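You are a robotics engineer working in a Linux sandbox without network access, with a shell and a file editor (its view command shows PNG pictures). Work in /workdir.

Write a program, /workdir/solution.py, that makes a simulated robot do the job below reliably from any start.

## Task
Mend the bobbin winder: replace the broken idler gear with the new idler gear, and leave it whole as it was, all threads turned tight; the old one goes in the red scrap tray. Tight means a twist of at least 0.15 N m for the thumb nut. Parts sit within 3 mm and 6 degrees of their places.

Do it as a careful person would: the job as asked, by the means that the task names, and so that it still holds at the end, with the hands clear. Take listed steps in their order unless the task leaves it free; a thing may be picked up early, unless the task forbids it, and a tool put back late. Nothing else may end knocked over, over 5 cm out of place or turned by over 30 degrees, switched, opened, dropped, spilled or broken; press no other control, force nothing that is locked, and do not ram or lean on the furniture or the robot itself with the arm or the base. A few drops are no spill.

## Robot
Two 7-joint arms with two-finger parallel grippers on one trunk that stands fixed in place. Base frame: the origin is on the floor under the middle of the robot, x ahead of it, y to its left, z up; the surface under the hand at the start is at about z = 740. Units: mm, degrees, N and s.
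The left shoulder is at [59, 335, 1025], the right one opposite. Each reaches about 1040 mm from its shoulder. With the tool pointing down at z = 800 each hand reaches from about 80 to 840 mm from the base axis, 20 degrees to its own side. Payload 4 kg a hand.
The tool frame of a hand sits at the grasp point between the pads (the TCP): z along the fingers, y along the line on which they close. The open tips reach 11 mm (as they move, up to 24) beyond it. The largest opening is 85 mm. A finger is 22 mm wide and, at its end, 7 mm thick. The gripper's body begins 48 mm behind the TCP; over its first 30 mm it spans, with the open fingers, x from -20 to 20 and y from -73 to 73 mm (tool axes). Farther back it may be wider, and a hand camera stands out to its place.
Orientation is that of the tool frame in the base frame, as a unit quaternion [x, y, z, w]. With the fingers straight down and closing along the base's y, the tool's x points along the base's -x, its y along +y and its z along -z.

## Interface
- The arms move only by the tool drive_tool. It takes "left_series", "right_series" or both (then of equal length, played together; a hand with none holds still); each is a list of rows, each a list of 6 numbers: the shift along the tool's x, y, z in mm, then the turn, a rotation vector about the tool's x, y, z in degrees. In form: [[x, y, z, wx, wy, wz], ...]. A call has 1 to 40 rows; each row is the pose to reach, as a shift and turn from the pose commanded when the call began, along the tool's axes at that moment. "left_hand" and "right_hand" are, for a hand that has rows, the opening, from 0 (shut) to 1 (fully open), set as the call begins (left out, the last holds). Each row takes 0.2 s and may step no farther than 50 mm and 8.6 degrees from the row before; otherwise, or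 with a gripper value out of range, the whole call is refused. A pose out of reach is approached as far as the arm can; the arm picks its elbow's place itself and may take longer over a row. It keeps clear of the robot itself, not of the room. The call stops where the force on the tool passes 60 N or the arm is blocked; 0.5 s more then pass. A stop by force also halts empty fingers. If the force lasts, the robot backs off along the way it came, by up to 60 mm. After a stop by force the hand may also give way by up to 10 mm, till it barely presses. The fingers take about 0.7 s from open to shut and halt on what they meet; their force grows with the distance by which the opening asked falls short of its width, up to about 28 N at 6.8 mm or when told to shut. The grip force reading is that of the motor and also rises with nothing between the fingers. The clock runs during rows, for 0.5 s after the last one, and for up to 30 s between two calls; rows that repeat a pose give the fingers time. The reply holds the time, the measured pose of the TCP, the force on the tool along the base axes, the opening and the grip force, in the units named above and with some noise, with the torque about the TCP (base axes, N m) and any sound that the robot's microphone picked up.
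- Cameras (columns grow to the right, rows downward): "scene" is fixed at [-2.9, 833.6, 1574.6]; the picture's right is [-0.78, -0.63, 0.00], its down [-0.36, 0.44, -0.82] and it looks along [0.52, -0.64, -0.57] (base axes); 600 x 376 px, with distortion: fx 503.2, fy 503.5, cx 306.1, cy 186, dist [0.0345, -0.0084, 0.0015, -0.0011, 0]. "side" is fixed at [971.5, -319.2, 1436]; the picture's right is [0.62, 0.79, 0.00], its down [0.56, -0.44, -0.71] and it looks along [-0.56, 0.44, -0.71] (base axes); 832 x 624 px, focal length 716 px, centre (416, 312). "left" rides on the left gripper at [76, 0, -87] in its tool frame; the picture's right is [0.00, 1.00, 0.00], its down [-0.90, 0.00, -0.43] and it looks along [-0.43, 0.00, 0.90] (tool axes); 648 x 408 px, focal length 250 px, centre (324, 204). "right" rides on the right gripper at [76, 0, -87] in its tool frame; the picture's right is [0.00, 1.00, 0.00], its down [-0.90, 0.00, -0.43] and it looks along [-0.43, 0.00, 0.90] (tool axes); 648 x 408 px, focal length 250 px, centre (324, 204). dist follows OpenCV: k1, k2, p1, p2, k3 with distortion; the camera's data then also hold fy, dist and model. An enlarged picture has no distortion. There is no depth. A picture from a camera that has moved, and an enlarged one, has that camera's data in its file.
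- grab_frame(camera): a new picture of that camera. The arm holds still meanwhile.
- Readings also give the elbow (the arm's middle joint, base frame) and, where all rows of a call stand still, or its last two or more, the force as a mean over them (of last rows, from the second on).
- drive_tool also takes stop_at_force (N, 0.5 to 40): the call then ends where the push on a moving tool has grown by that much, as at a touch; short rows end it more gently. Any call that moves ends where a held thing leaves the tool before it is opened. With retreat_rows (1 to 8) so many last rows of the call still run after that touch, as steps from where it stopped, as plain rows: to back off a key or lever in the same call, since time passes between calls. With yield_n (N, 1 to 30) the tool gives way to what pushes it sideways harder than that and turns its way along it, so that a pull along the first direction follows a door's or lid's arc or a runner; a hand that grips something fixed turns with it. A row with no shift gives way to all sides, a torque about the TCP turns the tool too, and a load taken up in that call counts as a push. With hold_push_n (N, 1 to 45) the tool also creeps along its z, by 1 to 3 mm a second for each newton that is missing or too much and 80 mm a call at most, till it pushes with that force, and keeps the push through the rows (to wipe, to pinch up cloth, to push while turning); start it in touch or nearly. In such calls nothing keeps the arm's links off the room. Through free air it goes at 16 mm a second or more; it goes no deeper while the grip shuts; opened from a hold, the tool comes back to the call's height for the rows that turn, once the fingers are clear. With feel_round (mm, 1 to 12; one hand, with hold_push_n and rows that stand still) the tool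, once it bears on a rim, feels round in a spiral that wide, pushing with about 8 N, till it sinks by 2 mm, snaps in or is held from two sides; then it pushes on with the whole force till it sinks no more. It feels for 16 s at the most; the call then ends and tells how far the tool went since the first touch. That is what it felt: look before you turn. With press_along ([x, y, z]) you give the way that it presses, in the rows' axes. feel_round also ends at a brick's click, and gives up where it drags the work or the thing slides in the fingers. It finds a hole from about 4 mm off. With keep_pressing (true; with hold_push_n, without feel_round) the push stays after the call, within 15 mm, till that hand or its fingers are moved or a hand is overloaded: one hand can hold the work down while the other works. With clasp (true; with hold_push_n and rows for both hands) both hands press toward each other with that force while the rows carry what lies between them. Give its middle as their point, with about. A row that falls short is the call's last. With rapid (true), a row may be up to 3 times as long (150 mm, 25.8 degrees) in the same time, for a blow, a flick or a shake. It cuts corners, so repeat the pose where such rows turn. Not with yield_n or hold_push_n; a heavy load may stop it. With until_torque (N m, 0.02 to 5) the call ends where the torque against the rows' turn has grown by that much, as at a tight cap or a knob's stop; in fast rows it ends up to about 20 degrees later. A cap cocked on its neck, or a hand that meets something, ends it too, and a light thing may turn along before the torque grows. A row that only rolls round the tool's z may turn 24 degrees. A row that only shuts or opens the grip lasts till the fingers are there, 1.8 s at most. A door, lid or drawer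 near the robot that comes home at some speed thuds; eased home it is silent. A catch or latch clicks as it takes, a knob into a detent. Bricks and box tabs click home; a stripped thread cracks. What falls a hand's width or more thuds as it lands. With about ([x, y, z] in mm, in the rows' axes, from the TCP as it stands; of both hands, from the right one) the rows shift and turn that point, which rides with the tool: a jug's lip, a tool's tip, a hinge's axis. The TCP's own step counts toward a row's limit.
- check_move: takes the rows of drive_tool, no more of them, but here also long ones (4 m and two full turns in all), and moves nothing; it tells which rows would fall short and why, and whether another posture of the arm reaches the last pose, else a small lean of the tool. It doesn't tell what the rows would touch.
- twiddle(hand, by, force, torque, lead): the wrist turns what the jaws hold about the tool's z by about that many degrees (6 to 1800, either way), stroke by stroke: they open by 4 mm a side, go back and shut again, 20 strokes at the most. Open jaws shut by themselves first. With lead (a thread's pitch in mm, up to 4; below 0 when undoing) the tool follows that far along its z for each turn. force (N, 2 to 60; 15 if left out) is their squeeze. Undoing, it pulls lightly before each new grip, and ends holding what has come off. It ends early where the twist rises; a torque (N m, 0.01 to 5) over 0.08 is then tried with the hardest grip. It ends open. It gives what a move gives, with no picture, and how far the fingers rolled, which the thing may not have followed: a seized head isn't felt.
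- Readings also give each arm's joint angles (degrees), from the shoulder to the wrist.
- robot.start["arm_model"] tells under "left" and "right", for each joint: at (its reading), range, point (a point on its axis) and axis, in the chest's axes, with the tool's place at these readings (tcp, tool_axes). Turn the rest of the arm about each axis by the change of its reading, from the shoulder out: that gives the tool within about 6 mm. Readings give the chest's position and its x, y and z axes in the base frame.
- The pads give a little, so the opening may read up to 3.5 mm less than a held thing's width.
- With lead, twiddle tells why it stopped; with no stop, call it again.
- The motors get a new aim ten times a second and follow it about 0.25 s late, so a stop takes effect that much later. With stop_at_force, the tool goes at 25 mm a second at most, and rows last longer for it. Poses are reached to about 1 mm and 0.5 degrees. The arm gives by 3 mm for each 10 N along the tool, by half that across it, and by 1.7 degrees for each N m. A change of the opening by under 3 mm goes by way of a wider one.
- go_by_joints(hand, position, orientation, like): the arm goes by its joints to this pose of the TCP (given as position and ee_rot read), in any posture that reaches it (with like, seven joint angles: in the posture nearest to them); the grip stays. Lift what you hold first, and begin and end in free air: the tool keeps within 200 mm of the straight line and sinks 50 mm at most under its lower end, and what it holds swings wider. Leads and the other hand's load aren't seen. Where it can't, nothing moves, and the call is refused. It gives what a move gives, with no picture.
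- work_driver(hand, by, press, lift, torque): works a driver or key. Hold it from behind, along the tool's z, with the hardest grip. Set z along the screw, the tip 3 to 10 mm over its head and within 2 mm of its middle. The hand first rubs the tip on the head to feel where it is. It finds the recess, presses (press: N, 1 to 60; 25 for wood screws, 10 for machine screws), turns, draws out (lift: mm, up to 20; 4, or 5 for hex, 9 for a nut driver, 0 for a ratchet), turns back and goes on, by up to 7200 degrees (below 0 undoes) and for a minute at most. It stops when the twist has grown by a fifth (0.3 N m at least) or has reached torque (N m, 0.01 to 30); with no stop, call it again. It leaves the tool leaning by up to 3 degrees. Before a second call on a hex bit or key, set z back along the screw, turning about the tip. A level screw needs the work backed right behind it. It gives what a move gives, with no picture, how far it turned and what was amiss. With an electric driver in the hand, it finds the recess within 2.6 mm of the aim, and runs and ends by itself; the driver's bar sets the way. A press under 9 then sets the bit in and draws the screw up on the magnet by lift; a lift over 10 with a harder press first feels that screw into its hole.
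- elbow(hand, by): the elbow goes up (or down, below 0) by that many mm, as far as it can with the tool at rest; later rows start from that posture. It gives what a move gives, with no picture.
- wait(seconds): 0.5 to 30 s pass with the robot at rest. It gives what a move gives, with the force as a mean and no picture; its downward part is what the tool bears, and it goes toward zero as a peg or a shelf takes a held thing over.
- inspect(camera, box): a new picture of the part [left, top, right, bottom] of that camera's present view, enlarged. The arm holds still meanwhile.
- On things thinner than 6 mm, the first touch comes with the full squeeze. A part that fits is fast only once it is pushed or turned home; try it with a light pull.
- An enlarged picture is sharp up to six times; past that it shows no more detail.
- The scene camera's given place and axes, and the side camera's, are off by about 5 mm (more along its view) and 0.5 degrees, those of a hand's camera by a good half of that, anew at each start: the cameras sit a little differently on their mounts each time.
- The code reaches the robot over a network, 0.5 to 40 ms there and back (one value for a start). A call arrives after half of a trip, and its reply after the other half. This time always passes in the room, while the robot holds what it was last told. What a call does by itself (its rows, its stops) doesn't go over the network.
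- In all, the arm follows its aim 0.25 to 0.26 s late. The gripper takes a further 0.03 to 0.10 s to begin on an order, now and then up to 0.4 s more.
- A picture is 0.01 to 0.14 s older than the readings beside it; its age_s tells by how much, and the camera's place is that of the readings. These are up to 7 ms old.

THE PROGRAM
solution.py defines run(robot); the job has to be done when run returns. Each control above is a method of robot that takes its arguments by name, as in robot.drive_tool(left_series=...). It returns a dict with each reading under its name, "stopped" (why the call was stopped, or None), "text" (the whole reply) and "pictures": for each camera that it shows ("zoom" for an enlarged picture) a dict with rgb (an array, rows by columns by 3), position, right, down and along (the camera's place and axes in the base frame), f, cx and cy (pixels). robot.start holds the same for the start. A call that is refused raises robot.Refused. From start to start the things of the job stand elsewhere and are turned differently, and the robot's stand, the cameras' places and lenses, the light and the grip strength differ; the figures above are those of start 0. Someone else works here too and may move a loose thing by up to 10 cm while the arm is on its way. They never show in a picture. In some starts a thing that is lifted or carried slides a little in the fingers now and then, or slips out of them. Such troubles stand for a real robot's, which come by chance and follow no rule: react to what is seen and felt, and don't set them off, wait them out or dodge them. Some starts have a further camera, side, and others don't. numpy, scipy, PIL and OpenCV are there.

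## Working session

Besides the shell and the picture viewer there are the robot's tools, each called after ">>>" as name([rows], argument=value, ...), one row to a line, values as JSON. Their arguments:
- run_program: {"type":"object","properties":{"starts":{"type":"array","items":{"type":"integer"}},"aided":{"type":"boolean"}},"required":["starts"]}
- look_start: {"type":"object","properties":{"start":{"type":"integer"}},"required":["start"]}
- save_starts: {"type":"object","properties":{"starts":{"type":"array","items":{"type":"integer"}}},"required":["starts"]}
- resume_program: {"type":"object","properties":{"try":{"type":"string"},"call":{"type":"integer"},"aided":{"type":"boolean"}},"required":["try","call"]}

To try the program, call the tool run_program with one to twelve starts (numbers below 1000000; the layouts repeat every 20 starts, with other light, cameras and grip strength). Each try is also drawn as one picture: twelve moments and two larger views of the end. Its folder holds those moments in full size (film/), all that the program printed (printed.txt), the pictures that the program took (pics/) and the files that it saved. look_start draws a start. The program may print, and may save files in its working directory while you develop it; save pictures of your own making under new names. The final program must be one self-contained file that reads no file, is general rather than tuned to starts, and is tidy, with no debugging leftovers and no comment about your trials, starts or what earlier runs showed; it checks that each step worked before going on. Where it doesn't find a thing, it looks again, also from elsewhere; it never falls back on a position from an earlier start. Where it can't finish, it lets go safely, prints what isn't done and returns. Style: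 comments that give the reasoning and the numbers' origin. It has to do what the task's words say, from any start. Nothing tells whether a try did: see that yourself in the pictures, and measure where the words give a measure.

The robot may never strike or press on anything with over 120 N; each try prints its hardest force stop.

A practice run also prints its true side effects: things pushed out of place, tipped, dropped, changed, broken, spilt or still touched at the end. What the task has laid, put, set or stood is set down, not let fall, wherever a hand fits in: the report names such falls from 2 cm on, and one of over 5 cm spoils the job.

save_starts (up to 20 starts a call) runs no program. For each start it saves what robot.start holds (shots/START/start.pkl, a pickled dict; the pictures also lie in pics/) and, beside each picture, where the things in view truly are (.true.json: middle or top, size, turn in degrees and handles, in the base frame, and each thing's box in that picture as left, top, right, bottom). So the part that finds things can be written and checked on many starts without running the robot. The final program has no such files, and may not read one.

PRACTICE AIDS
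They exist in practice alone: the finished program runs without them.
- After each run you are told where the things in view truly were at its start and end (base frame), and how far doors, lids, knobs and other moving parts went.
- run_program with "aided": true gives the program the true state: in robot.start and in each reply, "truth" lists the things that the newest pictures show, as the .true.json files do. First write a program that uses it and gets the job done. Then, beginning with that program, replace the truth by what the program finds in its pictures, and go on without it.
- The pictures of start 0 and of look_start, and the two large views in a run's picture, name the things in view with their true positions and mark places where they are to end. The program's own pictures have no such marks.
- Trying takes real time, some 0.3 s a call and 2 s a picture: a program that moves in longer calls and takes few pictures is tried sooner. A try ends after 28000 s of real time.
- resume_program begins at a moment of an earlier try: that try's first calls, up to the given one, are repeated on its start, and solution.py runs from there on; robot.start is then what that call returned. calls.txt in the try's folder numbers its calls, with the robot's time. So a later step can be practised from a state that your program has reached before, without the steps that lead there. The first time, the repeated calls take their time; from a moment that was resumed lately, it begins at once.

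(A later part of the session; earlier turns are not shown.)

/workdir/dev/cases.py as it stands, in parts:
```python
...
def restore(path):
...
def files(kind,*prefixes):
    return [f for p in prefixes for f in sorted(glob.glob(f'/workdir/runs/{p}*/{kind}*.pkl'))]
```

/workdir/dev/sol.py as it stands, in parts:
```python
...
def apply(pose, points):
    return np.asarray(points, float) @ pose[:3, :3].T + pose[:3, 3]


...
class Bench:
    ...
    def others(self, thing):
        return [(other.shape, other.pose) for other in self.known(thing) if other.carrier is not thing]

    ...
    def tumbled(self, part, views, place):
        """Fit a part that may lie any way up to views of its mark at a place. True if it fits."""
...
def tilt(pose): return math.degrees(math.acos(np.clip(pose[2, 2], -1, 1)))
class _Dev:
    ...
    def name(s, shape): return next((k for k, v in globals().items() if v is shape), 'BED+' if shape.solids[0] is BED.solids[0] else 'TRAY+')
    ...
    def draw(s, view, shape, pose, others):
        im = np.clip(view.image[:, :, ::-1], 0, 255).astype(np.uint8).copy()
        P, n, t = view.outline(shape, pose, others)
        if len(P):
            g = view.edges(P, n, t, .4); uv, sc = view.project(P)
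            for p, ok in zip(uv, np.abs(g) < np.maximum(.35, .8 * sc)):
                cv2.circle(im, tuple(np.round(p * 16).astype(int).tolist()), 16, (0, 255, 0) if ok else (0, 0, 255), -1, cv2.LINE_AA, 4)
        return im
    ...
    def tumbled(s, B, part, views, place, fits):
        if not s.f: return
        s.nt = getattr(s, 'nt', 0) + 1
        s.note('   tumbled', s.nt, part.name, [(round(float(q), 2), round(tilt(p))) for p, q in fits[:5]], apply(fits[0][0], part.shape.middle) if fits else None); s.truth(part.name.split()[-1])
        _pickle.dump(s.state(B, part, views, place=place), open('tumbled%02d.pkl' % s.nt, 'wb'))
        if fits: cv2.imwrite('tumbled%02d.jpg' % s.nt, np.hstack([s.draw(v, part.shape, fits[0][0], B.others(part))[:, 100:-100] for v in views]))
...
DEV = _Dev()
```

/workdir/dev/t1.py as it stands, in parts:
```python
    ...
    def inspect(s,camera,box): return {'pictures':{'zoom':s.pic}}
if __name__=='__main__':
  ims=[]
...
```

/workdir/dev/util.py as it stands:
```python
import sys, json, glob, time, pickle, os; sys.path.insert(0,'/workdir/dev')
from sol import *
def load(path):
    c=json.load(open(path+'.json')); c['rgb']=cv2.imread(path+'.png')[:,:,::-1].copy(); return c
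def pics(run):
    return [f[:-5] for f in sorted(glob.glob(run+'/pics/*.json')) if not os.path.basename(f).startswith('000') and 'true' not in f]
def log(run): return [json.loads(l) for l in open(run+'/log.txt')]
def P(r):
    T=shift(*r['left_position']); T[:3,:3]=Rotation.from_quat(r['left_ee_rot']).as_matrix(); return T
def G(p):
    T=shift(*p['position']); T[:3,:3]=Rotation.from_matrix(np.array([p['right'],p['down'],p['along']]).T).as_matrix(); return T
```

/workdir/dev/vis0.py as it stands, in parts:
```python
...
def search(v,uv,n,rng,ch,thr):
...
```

```bash
cd /workdir; cat > dev/t11.py <<'EOF'
import os; os.environ['OPENBLAS_NUM_THREADS']='1'
from cases import *
import sol
cv2.setNumThreads(1)
def one(f):
    B,part,views,c,T=restore(f)
    if T is None or len(views)<2 or not any(k in part.name for k in sys.argv[1].split(',')): return
    place=c['place']
    if norm(place-T['centre'])>part.shape.radius+8: return
    got={}
    sol.DEV.tumbled=lambda B,p,v,pl,fits: got.update(fits=fits)
    t=time.time(); ok=B.tumbled(part,views,place); fits=got['fits']
    if not fits: return f'{f[14:-4]} {part.name} NONE',None
    p=fits[0][0]; err=norm(apply(p,part.shape.middle)-T['centre']); tl=tilt(p)
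    terr=abs(tl-T['tilt']) if part is not B.plate else min(abs(tl-T['tilt']),abs(180-tl-T['tilt']))
    im=np.hstack([cv2.resize(DEV.draw(v,part.shape,p,B.others(part))[40:-40,160:-160],(220,220),interpolation=cv2.INTER_AREA) for v in (views*2)[:3]])
    cv2.putText(im,f[14:-4].replace('_start','').replace('tumbled',''),(3,14),0,.5,(255,0,255),1)
    bad=err>3 or terr>6 or not ok
    return f"{f[14:-4].replace('_start','').replace('tumbled','')} {part.name[:8]} {time.time()-t:.0f}s off {norm(place-T['centre']):.0f} z {T['centre'][2]-740:.0f} tilt {T['tilt']} err {err:.1f} {terr:.0f} {'BAD' if bad else ''} {'' if ok else 'rejected'} "+str([(round(float(q[1]),2),round(tilt(q[0]))) for q in fits[:(4 if bad else 1)]]), im if bad else None
if __name__=='__main__':
    from multiprocessing import Pool
    R=[r for r in Pool(2).map(one,files('tumbled',*sys.argv[2:]),1) if r]
    R.sort(key=lambda r:r[0].split()[1])
    for r in R:
        if 'BAD' in r[0] or 'NONE' in r[0] or os.environ.get('ALL'): print(r[0])
    print(len(R),'cases',sum('BAD' in r[0] or 'NONE' in r[0] for r in R),'bad')
    ims=[r[1] for r in R if r[1] is not None][:12]
    if len(ims)%2: ims.append(ims[0]*0)
    if ims: cv2.imwrite('/tmp/m.jpg',np.vstack([np.hstack(ims[i:i+2]) for i in range(0,len(ims),2)]))
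EOF
time ALL=1 python3 dev/t11.py crank,nut,gear 017_start14[457] 017_start146 018 | cut -c1-150
```

```text
017145/01 broken g 4s off 3 z 15 tilt 0 err 0.7 2   [(0.82, 2)]
017147/01 broken g 5s off 5 z 11 tilt 0 err 3.1 3 BAD  [(0.38, 3), (0.37, 3), (0.37, 10), (0.36, 4)]
018148/05 broken g 7s off 5 z 33 tilt 180 err 2.4 13 BAD  [(0.32, 167), (0.3, 164), (0.29, 165), (0.21, 157)]
018149/05 broken g 7s off 12 z 33 tilt 0 err 0.6 0   [(0.82, 0)]
018151/05 broken g 5s off 11 z 11 tilt 180 err 0.4 0   [(0.78, 180)]
018152/05 broken g 7s off 14 z 38 tilt 15 err 0.7 0   [(0.8, 15)]
018153/05 broken g 6s off 14 z 38 tilt 16 err 1.9 9 BAD  [(0.36, 7), (0.36, 4), (0.35, 4), (0.35, 4)]
018154/04 broken g 6s off 5 z 20 tilt 90 err 6.5 80 BAD rejected [(0.24, 10), (0.23, 18), (0.23, 11), (0.21, 20)]
018157/05 broken g 7s off 11 z 37 tilt 131 err 10.9 80 BAD rejected [(0.21, 51)]
018158/05 broken g 7s off 22 z 52 tilt 2 err 0.9 3   [(0.45, 5)]
018148/01 crank 7s off 24 z 10 tilt 90 err 0.9 0   [(0.62, 90)]
018149/01 crank 7s off 22 z 22 tilt 47 err 0.4 1   [(0.7, 46)]
018150/01 crank 7s off 23 z 14 tilt 152 err 1.3 0   [(0.5, 152)]
018151/01 crank 7s off 24 z 10 tilt 90 err 0.6 2   [(0.67, 92)]
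018152/01 crank 7s off 22 z 17 tilt 32 err 0.9 2   [(0.63, 30)]
018_start153/tumbled01 crank NONE
018157/01 crank 7s off 24 z 22 tilt 90 err 0.2 1   [(0.72, 91)]
018158/01 crank 7s off 22 z 25 tilt 69 err 1.3 1   [(0.62, 68)]
018148/06 new gear 7s off 12 z 44 tilt 44 err 0.3 0   [(0.96, 44)]
018149/06 new gear 7s off 16 z 39 tilt 18 err 0.8 0   [(0.94, 18)]
018150/05 new gear 7s off 5 z 33 tilt 0 err 0.7 0   [(0.94, 0)]
018152/06 new gear 7s off 8 z 48 tilt 16 err 0.6 0   [(0.93, 16)]
018153/06 new gear 6s off 5 z 15 tilt 131 err 0.8 1   [(0.95, 130)]
018154/05 new gear 7s off 18 z 42 tilt 35 err 0.9 0   [(0.9, 35)]
018157/06 new gear 7s off 4 z 11 tilt 180 err 1.2 0   [(1.0, 180)]
018158/06 new gear 7s off 2 z 78 tilt 16 err 1.4 1   [(0.93, 17)]
017144/06 thumb nu 3s off 4 z 65 tilt 90 err 1.4 0   [(0.8, 90)]
017144/07 thumb nu 3s off 3 z 8 tilt 0 err 1.5 2   [(0.68, 2)]
017145/02 thumb nu 3s off 1 z 8 tilt 0 err 0.8 0   [(0.81, 0)]
017146/01 thumb nu 3s off 3 z 30 tilt 180 err 2.1 165 BAD  [(0.46, 15), (0.4, 14), (0.39, 6), (0.37, 178)]
017146/02 thumb nu 3s off 2 z 8 tilt 180 err 1.0 0   [(0.57, 180)]
017146/03 thumb nu 3s off 2 z 11 tilt 90 err 0.3 0   [(0.57, 90)]
017146/04 thumb nu 3s off 2 z 11 tilt 90 err 0.4 0   [(0.58, 90)]
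017146/05 thumb nu 3s off 2 z 11 tilt 90 err 0.2 0   [(0.57, 90)]
017146/06 thumb nu 3s off 2 z 11 tilt 90 err 0.5 1   [(0.58, 89)]
017146/07 thumb nu 3s off 4 z 11 tilt 90 err 0.7 2   [(0.55, 88)]
017146/08 thumb nu 3s off 2 z 11 tilt 90 err 0.1 1   [(0.62, 89)]
017146/09 thumb nu 3s off 4 z 11 tilt 90 err 0.3 0   [(0.59, 90)]
017146/10 thumb nu 3s off 2 z 11 tilt 90 err 0.7 2   [(0.44, 88)]
018148/02 thumb nu 3s off 2 z 11 tilt 47 err 0.4 2   [(0.57, 49)]
018148/03 thumb nu 3s off 1 z 33 tilt 90 err 1.8 12 BAD rejected [(0.38, 78), (0.29, 87), (0.2, 147), (0.19, 48)]
018149/02 thumb nu 3s off 4 z 33 tilt 90 err 0.7 0   [(0.67, 90)]
018149/03 thumb nu 3s off 3 z 11 tilt 90 err 1.4 4   [(0.55, 94)]
018150/02 thumb nu 2s off 5 z 8 tilt 0 err 0.8 1   [(0.82, 1)]
018150/03 thumb nu 3s off 3 z 33 tilt 90 err 0.8 7 BAD  [(0.54, 83), (0.52, 83), (0.49, 83), (0.46, 90)]
018151/02 thumb nu 3s off 2 z 33 tilt 90 err 0.8 3   [(0.53, 93)]
018151/03 thumb nu 3s off 2 z 8 tilt 180 err 1.2 1   [(0.43, 179)]
018152/02 thumb nu 3s off 5 z 30 tilt 0 err 0.5 2   [(0.59, 2)]
018152/03 thumb nu 3s off 3 z 30 tilt 0 err 1.1 2   [(0.66, 2)]
018153/02 thumb nu 3s off 2 z 8 tilt 180 err 1.2 1   [(0.51, 179)]
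018153/03 thumb nu 3s off 3 z 30 tilt 180 err 1.8 166 BAD  [(0.54, 14), (0.53, 13), (0.52, 179), (0.51, 180)]
018154/01 thumb nu 3s off 2 z 8 tilt 180 err 0.5 1   [(0.45, 179)]
018154/02 thumb nu 3s off 6 z 30 tilt 180 err 1.6 169 BAD  [(0.45, 11), (0.43, 12), (0.43, 12), (0.43, 171)]
018157/02 thumb nu 3s off 4 z 11 tilt 90 err 4.3 24 BAD  [(0.5, 114), (0.41, 59), (0.32, 21), (0.31, 141)]
018157/03 thumb nu 3s off 6 z 11 tilt 90 err 1.5 5   [(0.58, 85)]
018158/02 thumb nu 3s off 2 z 8 tilt 180 err 1.3 0   [(0.53, 180)]
018158/03 thumb nu 3s off 4 z 64 tilt 25 err 1.1 0   [(0.82, 25)]
57 cases 12 bad
real	2m10.374s
user	4m16.610s
sys	0m0.551s
```

View /tmp/m.jpg

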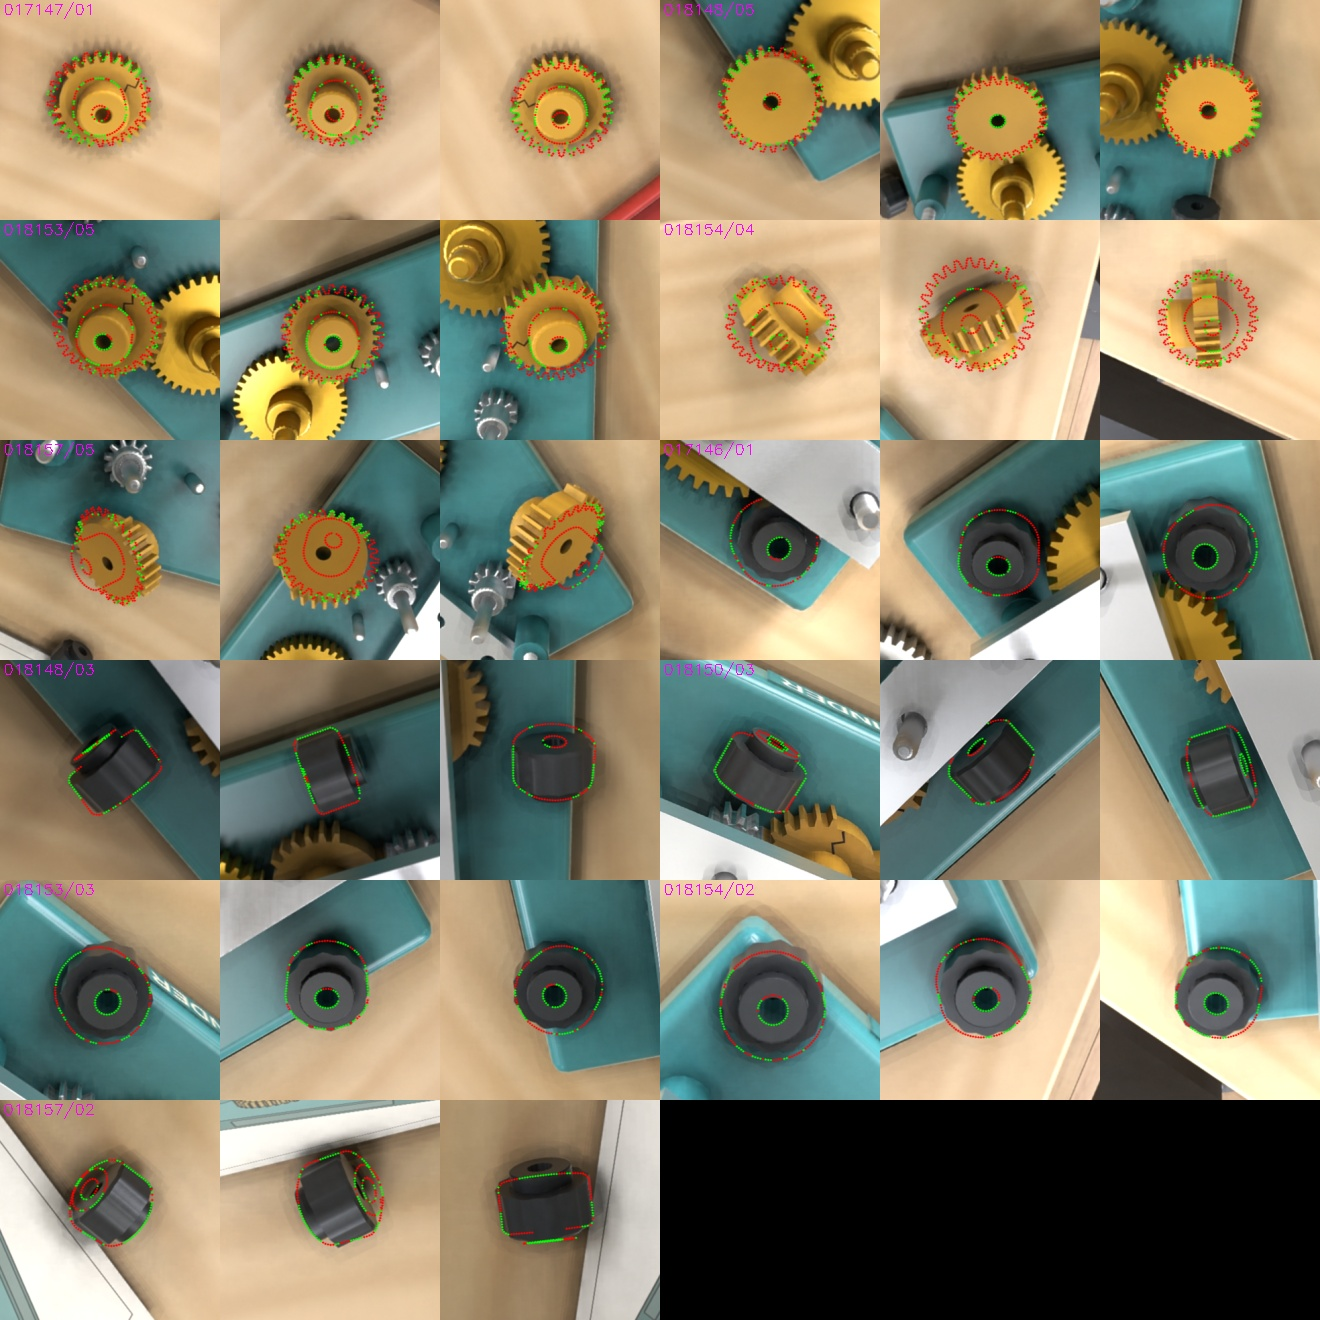

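```bash
cd /workdir; python3 dev/ev.py 01[2-5] 2>/dev/null | awk '/^==/{h=$2; next} {print h, $0}' | grep -E "DROP|IN HAND" | python3 -c "
import sys,re
for l in sys.stdin:
    m=re.search(r'IN HAND (.*?) \[(.*?)\]',l)
    if m:
        v=[float(x) for x in m.group(2).split()]
        if max(map(abs,v))<3.2: continue
    print(l.strip()[:150])
" | head -50
```

```text
013_start0   33 39.4 IN HAND drive gear [ 0.6 -0.3 12.2] tilt 0 0
013_start24   34 39.3 IN HAND drive gear [-0.7 -0.4  5.8] tilt 0 0
013_start24   35 40.4 IN HAND drive gear [ 0.8 -0.4  6.9] tilt 0 0
013_start31   35 41.5 IN HAND drive gear [-0.3  0.2 12.6] tilt 0 0
013_start39   32 39.7 IN HAND drive gear [ 0.4 -0.4  6.5] tilt 0 0
013_start39   32 39.7 IN HAND bridge plate [-0.4  0.2  6.5] tilt 0 0
013_start39   33 40.8 IN HAND drive gear [ 0.3 -0.1  5. ] tilt 0 0
014_start101   41 52.1 IN HAND drive gear [-0.6 -0.3  7.8] tilt 0 0
014_start101   41 52.1 IN HAND bridge plate [-0.2 -1.1  7.8] tilt 0 0
014_start101   42 53.0 IN HAND drive gear [-0.2  0.5  4.5] tilt 0 0
014_start102   42 51.8 IN HAND drive gear [-0.6  0.4  8.6] tilt 0 0
014_start102   42 51.8 IN HAND bridge plate [0.4 0.1 8.6] tilt 0 0
014_start102   43 52.7 IN HAND drive gear [-0.  -0.1  4.5] tilt 0 0
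014_start105   44 54.9 IN HAND drive gear [-0.4 -0.2  7.8] tilt 0 0
014_start105   44 54.9 IN HAND bridge plate [ 0.6 -0.2  7.8] tilt 0 0
014_start105   45 55.9 IN HAND drive gear [-0.3  0.1  5.6] tilt 0 0
014_start106   42 53.4 IN HAND drive gear [0.6 0.4 8.1] tilt 0 0
014_start106   42 53.4 IN HAND bridge plate [ 0.6 -0.6  8.1] tilt 0 0
014_start106   43 54.3 IN HAND drive gear [-0.7  0.8  5.2] tilt 0 0
014_start107   39 65.4 IN HAND drive gear [-0.8  0.7  8.3] tilt 0 0
014_start107   39 65.4 IN HAND bridge plate [-0.8  0.7  8.3] tilt 0 0
014_start107   39 65.4 IN HAND crank [-3.6  0.1  9.3] tilt 0 8
014_start107   40 66.4 IN HAND drive gear [-0.2 -0.8  3.7] tilt 0 0
014_start107   67 68 106.1 DROP crank [565. 241. 828.] [505. 285. 754.] yaw -125.0 -135.0 tilt 9 148 tcp [569. 236. 874.]
014_start108   42 54.5 IN HAND drive gear [-0.1 -1.   9.3] tilt 0 0
014_start108   42 54.5 IN HAND bridge plate [-0.1 -1.   9.4] tilt 0 0
014_start109   43 56.4 IN HAND drive gear [1.4 1.3 9.1] tilt 0 0
014_start109   43 56.4 IN HAND bridge plate [1.9 0.5 9.1] tilt 0 0
014_start109   44 57.4 IN HAND drive gear [-0.4 -0.1  4.4] tilt 0 0
014_start109   44 45 60.0 DROP crank [456.  -7. 833.] [443. -58. 762.] yaw -54.0 -33.0 tilt 0 90 tcp [426. -93. 800.]
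014_start112   44 55.0 IN HAND drive gear [ 0.5 -0.5  7.4] tilt 0 0
014_start112   44 55.0 IN HAND bridge plate [ 0.5 -0.5  7.4] tilt 0 0
014_start112   45 56.0 IN HAND drive gear [-0.1  0.3  3.8] tilt 0 0
014_start113   46 55.8 IN HAND drive gear [ 0.  -0.3  8.8] tilt 0 0
014_start113   46 55.8 IN HAND bridge plate [-0.1 -0.3  8.8] tilt 0 0
014_start113   47 56.7 IN HAND drive gear [ 0.1 -0.   4.1] tilt 0 0
014_start114   44 56.0 IN HAND drive gear [1.2 0.2 7.5] tilt 0 0
014_start114   44 56.0 IN HAND bridge plate [-0.2  0.2  7.5] tilt 0 0
014_start114   45 57.0 IN HAND drive gear [-0.3  0.8  4.7] tilt 0 0
014_start117   40 67.0 IN HAND drive gear [ 0.4 -0.4  7.4] tilt 0 0
014_start117   40 67.0 IN HAND bridge plate [ 0.4 -0.4  7.4] tilt 0 0
014_start117   41 68.0 IN HAND drive gear [ 0.1 -0.1  4.5] tilt 0 0
015_start120   29 41.9 IN HAND drive gear [0.4 1.5 8.1] tilt 0 0
015_start120   29 41.9 IN HAND bridge plate [0.1 0.6 8.1] tilt 0 0
015_start120   30 43.4 IN HAND drive gear [-0.2 -0.9 13.9] tilt 0 0
015_start120   122 273.2 IN HAND bobbin winder bed [ 0.8  0.3 37.9] tilt 0 0
015_start120   122 273.2 IN HAND drive gear [ 0.8  0.3 38. ] tilt 0 0
015_start120   122 273.2 IN HAND spindle gear [ 0.8  0.3 37.8] tilt 0 0
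015_start120   122 273.2 IN HAND broken idler gear [ 0.8  0.3 37.9] tilt 0 0
015_start120   138 295.9 IN HAND bobbin winder bed [-0.6  0.  29.1] tilt 0 0Exception ignored on flushing sys.stdout:
BrokenPipeError: [Errno 32] Broken pipe
```

```bash
cd /workdir; python3 dev/ev.py 01[2-6] 2>/dev/null | awk '/^==/{h=$2; next} {print h, $0}' | grep -E "DROP" | cut -c1-150 | head; grep -H "in hand" runs/01[5678]*/notes.txt | awk '{for(i=1;i<=NF;i++) if($i=="moved" && $(i+1)>1.5) print}' | cut -c6-170; grep -H "left the\|leaves the\|has left" runs/01[45678]*/notes.txt | grep "> drive" | cut -c6-200 | head
```

```text
014_start107   67 68 106.1 DROP crank [565. 241. 828.] [505. 285. 754.] yaw -125.0 -135.0 tilt 9 148 tcp [569. 236. 874.]
014_start109   44 45 60.0 DROP crank [456.  -7. 833.] [443. -58. 762.] yaw -54.0 -33.0 tilt 0 90 tcp [426. -93. 800.]
015_start123   28 29 37.6 DROP crank [453. 107. 827.] [438. 106. 788.] yaw -97.0 -89.0 tilt 0 94 tcp [471. 105. 847.]
016_start132   33 34 42.0 DROP crank [337. 106. 858.] [322.  98. 788.] yaw -64.0 -64.0 tilt 0 77 tcp [351. 113. 863.]
016_start132   55 56 74.2 DROP idler gear [450.  64. 839.] [450.  64. 773.] yaw 40.0 44.0 tilt 1 0 tcp [450.  63. 863.]
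016_start133   32 33 43.5 DROP crank [435. 123. 856.] [422. 129. 766.] yaw -118.0 -117.0 tilt 0 77 tcp [450. 115. 861.]
016_start133   54 55 72.9 DROP idler gear [379.  37. 828.] [374.  42. 762.] yaw 1.0 0.0 tilt 0 49 tcp [379.  37. 852.]
016_start134   30 31 42.8 DROP crank [319. 170. 850.] [293. 308. 750.] yaw -120.0 -3.0 tilt 0 90 tcp [333. 162. 854.]
016_start134   44 45 64.6 DROP idler gear [291.  30. 845.] [291.  30. 773.] yaw -70.0 -61.0 tilt 0 0 tcp [291.  30. 869.]
016_start135   38 39 51.5 DROP crank [437. 113. 850.] [430.  99. 789.] yaw -25.0 -28.0 tilt 0 88 tcp [444. 127. 856.]
017_start144/notes.txt:278 545.0    in hand bridge plate moved 9.21 before 0.25 share 0.97 change [-2.4, -0.0, 8.88, -0.0, 0.24, 0.21]
017_start145/notes.txt:177 382.9    in hand bridge plate moved 2.38 before 0.81 share 0.93 change [0.18, -0.04, 1.53, 0.02, 0.39, 0.08]
017_start145/notes.txt:326 627.3    in hand thumb nut moved 4.52 before 0.08 share 0.88 change [-1.47, -0.02, 8.26, 0.01, -0.21, 0.0]
017_start146/notes.txt:97 183.2    in hand thumb nut moved 4.22 before 0.31 share 0.64 change [-5.12, -0.2, 6.97, 0.02, -15.93, 0.01]
017_start147/notes.txt:234 430.4    in hand bridge plate moved 9.7 before 0.63 share 0.72 change [7.88, -0.02, 1.08, 0.0, 0.71, 0.1]
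017_start147/notes.txt:243 451.4    in hand bridge plate moved 9.96 before 0.62 share 0.7 change [7.88, -0.01, 0.41, 0.02, 0.83, 0.19]
017_start147/notes.txt:252 472.6    in hand bridge plate moved 10.11 before 0.63 share 0.72 change [8.02, -0.03, -0.03, 0.0, 0.52, 0.26]
017_start147/notes.txt:261 493.7    in hand bridge plate moved 9.5 before 0.61 share 0.7 change [7.16, -0.05, -0.51, -0.01, 1.31, 0.18]
017_start147/notes.txt:265 498.8    in hand bridge plate moved 10.7 before 0.6 share 0.75 change [8.15, 0.06, -0.62, 0.01, 1.06, 0.26]
017_start147/notes.txt:268 502.0    in hand bridge plate moved 2.08 before 0.74 share 0.87 change [1.69, -0.03, -0.61, -0.02, -0.53, -0.09]
014_start109/notes.txt:45 60.0       > drive_tool ['stopped in row 9 (left hand): the held thing left the tool; the commanded pose is now the measured one'] F [-2.0, -1.3, 0.1] o 0.0
015_start123/notes.txt:29 37.6       > drive_tool ['stopped in row 5 (left hand): the held thing left the tool; the commanded pose is now the measured one'] F [-0.9, 0.4, -0.7] o 0.1
016_start136/notes.txt:54 54.4       > drive_tool ['stopped in row 2 (left hand): the held thing left the tool; the commanded pose is now the measured one'] F [0.6, 0.6, -0.5] o 0.0
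```

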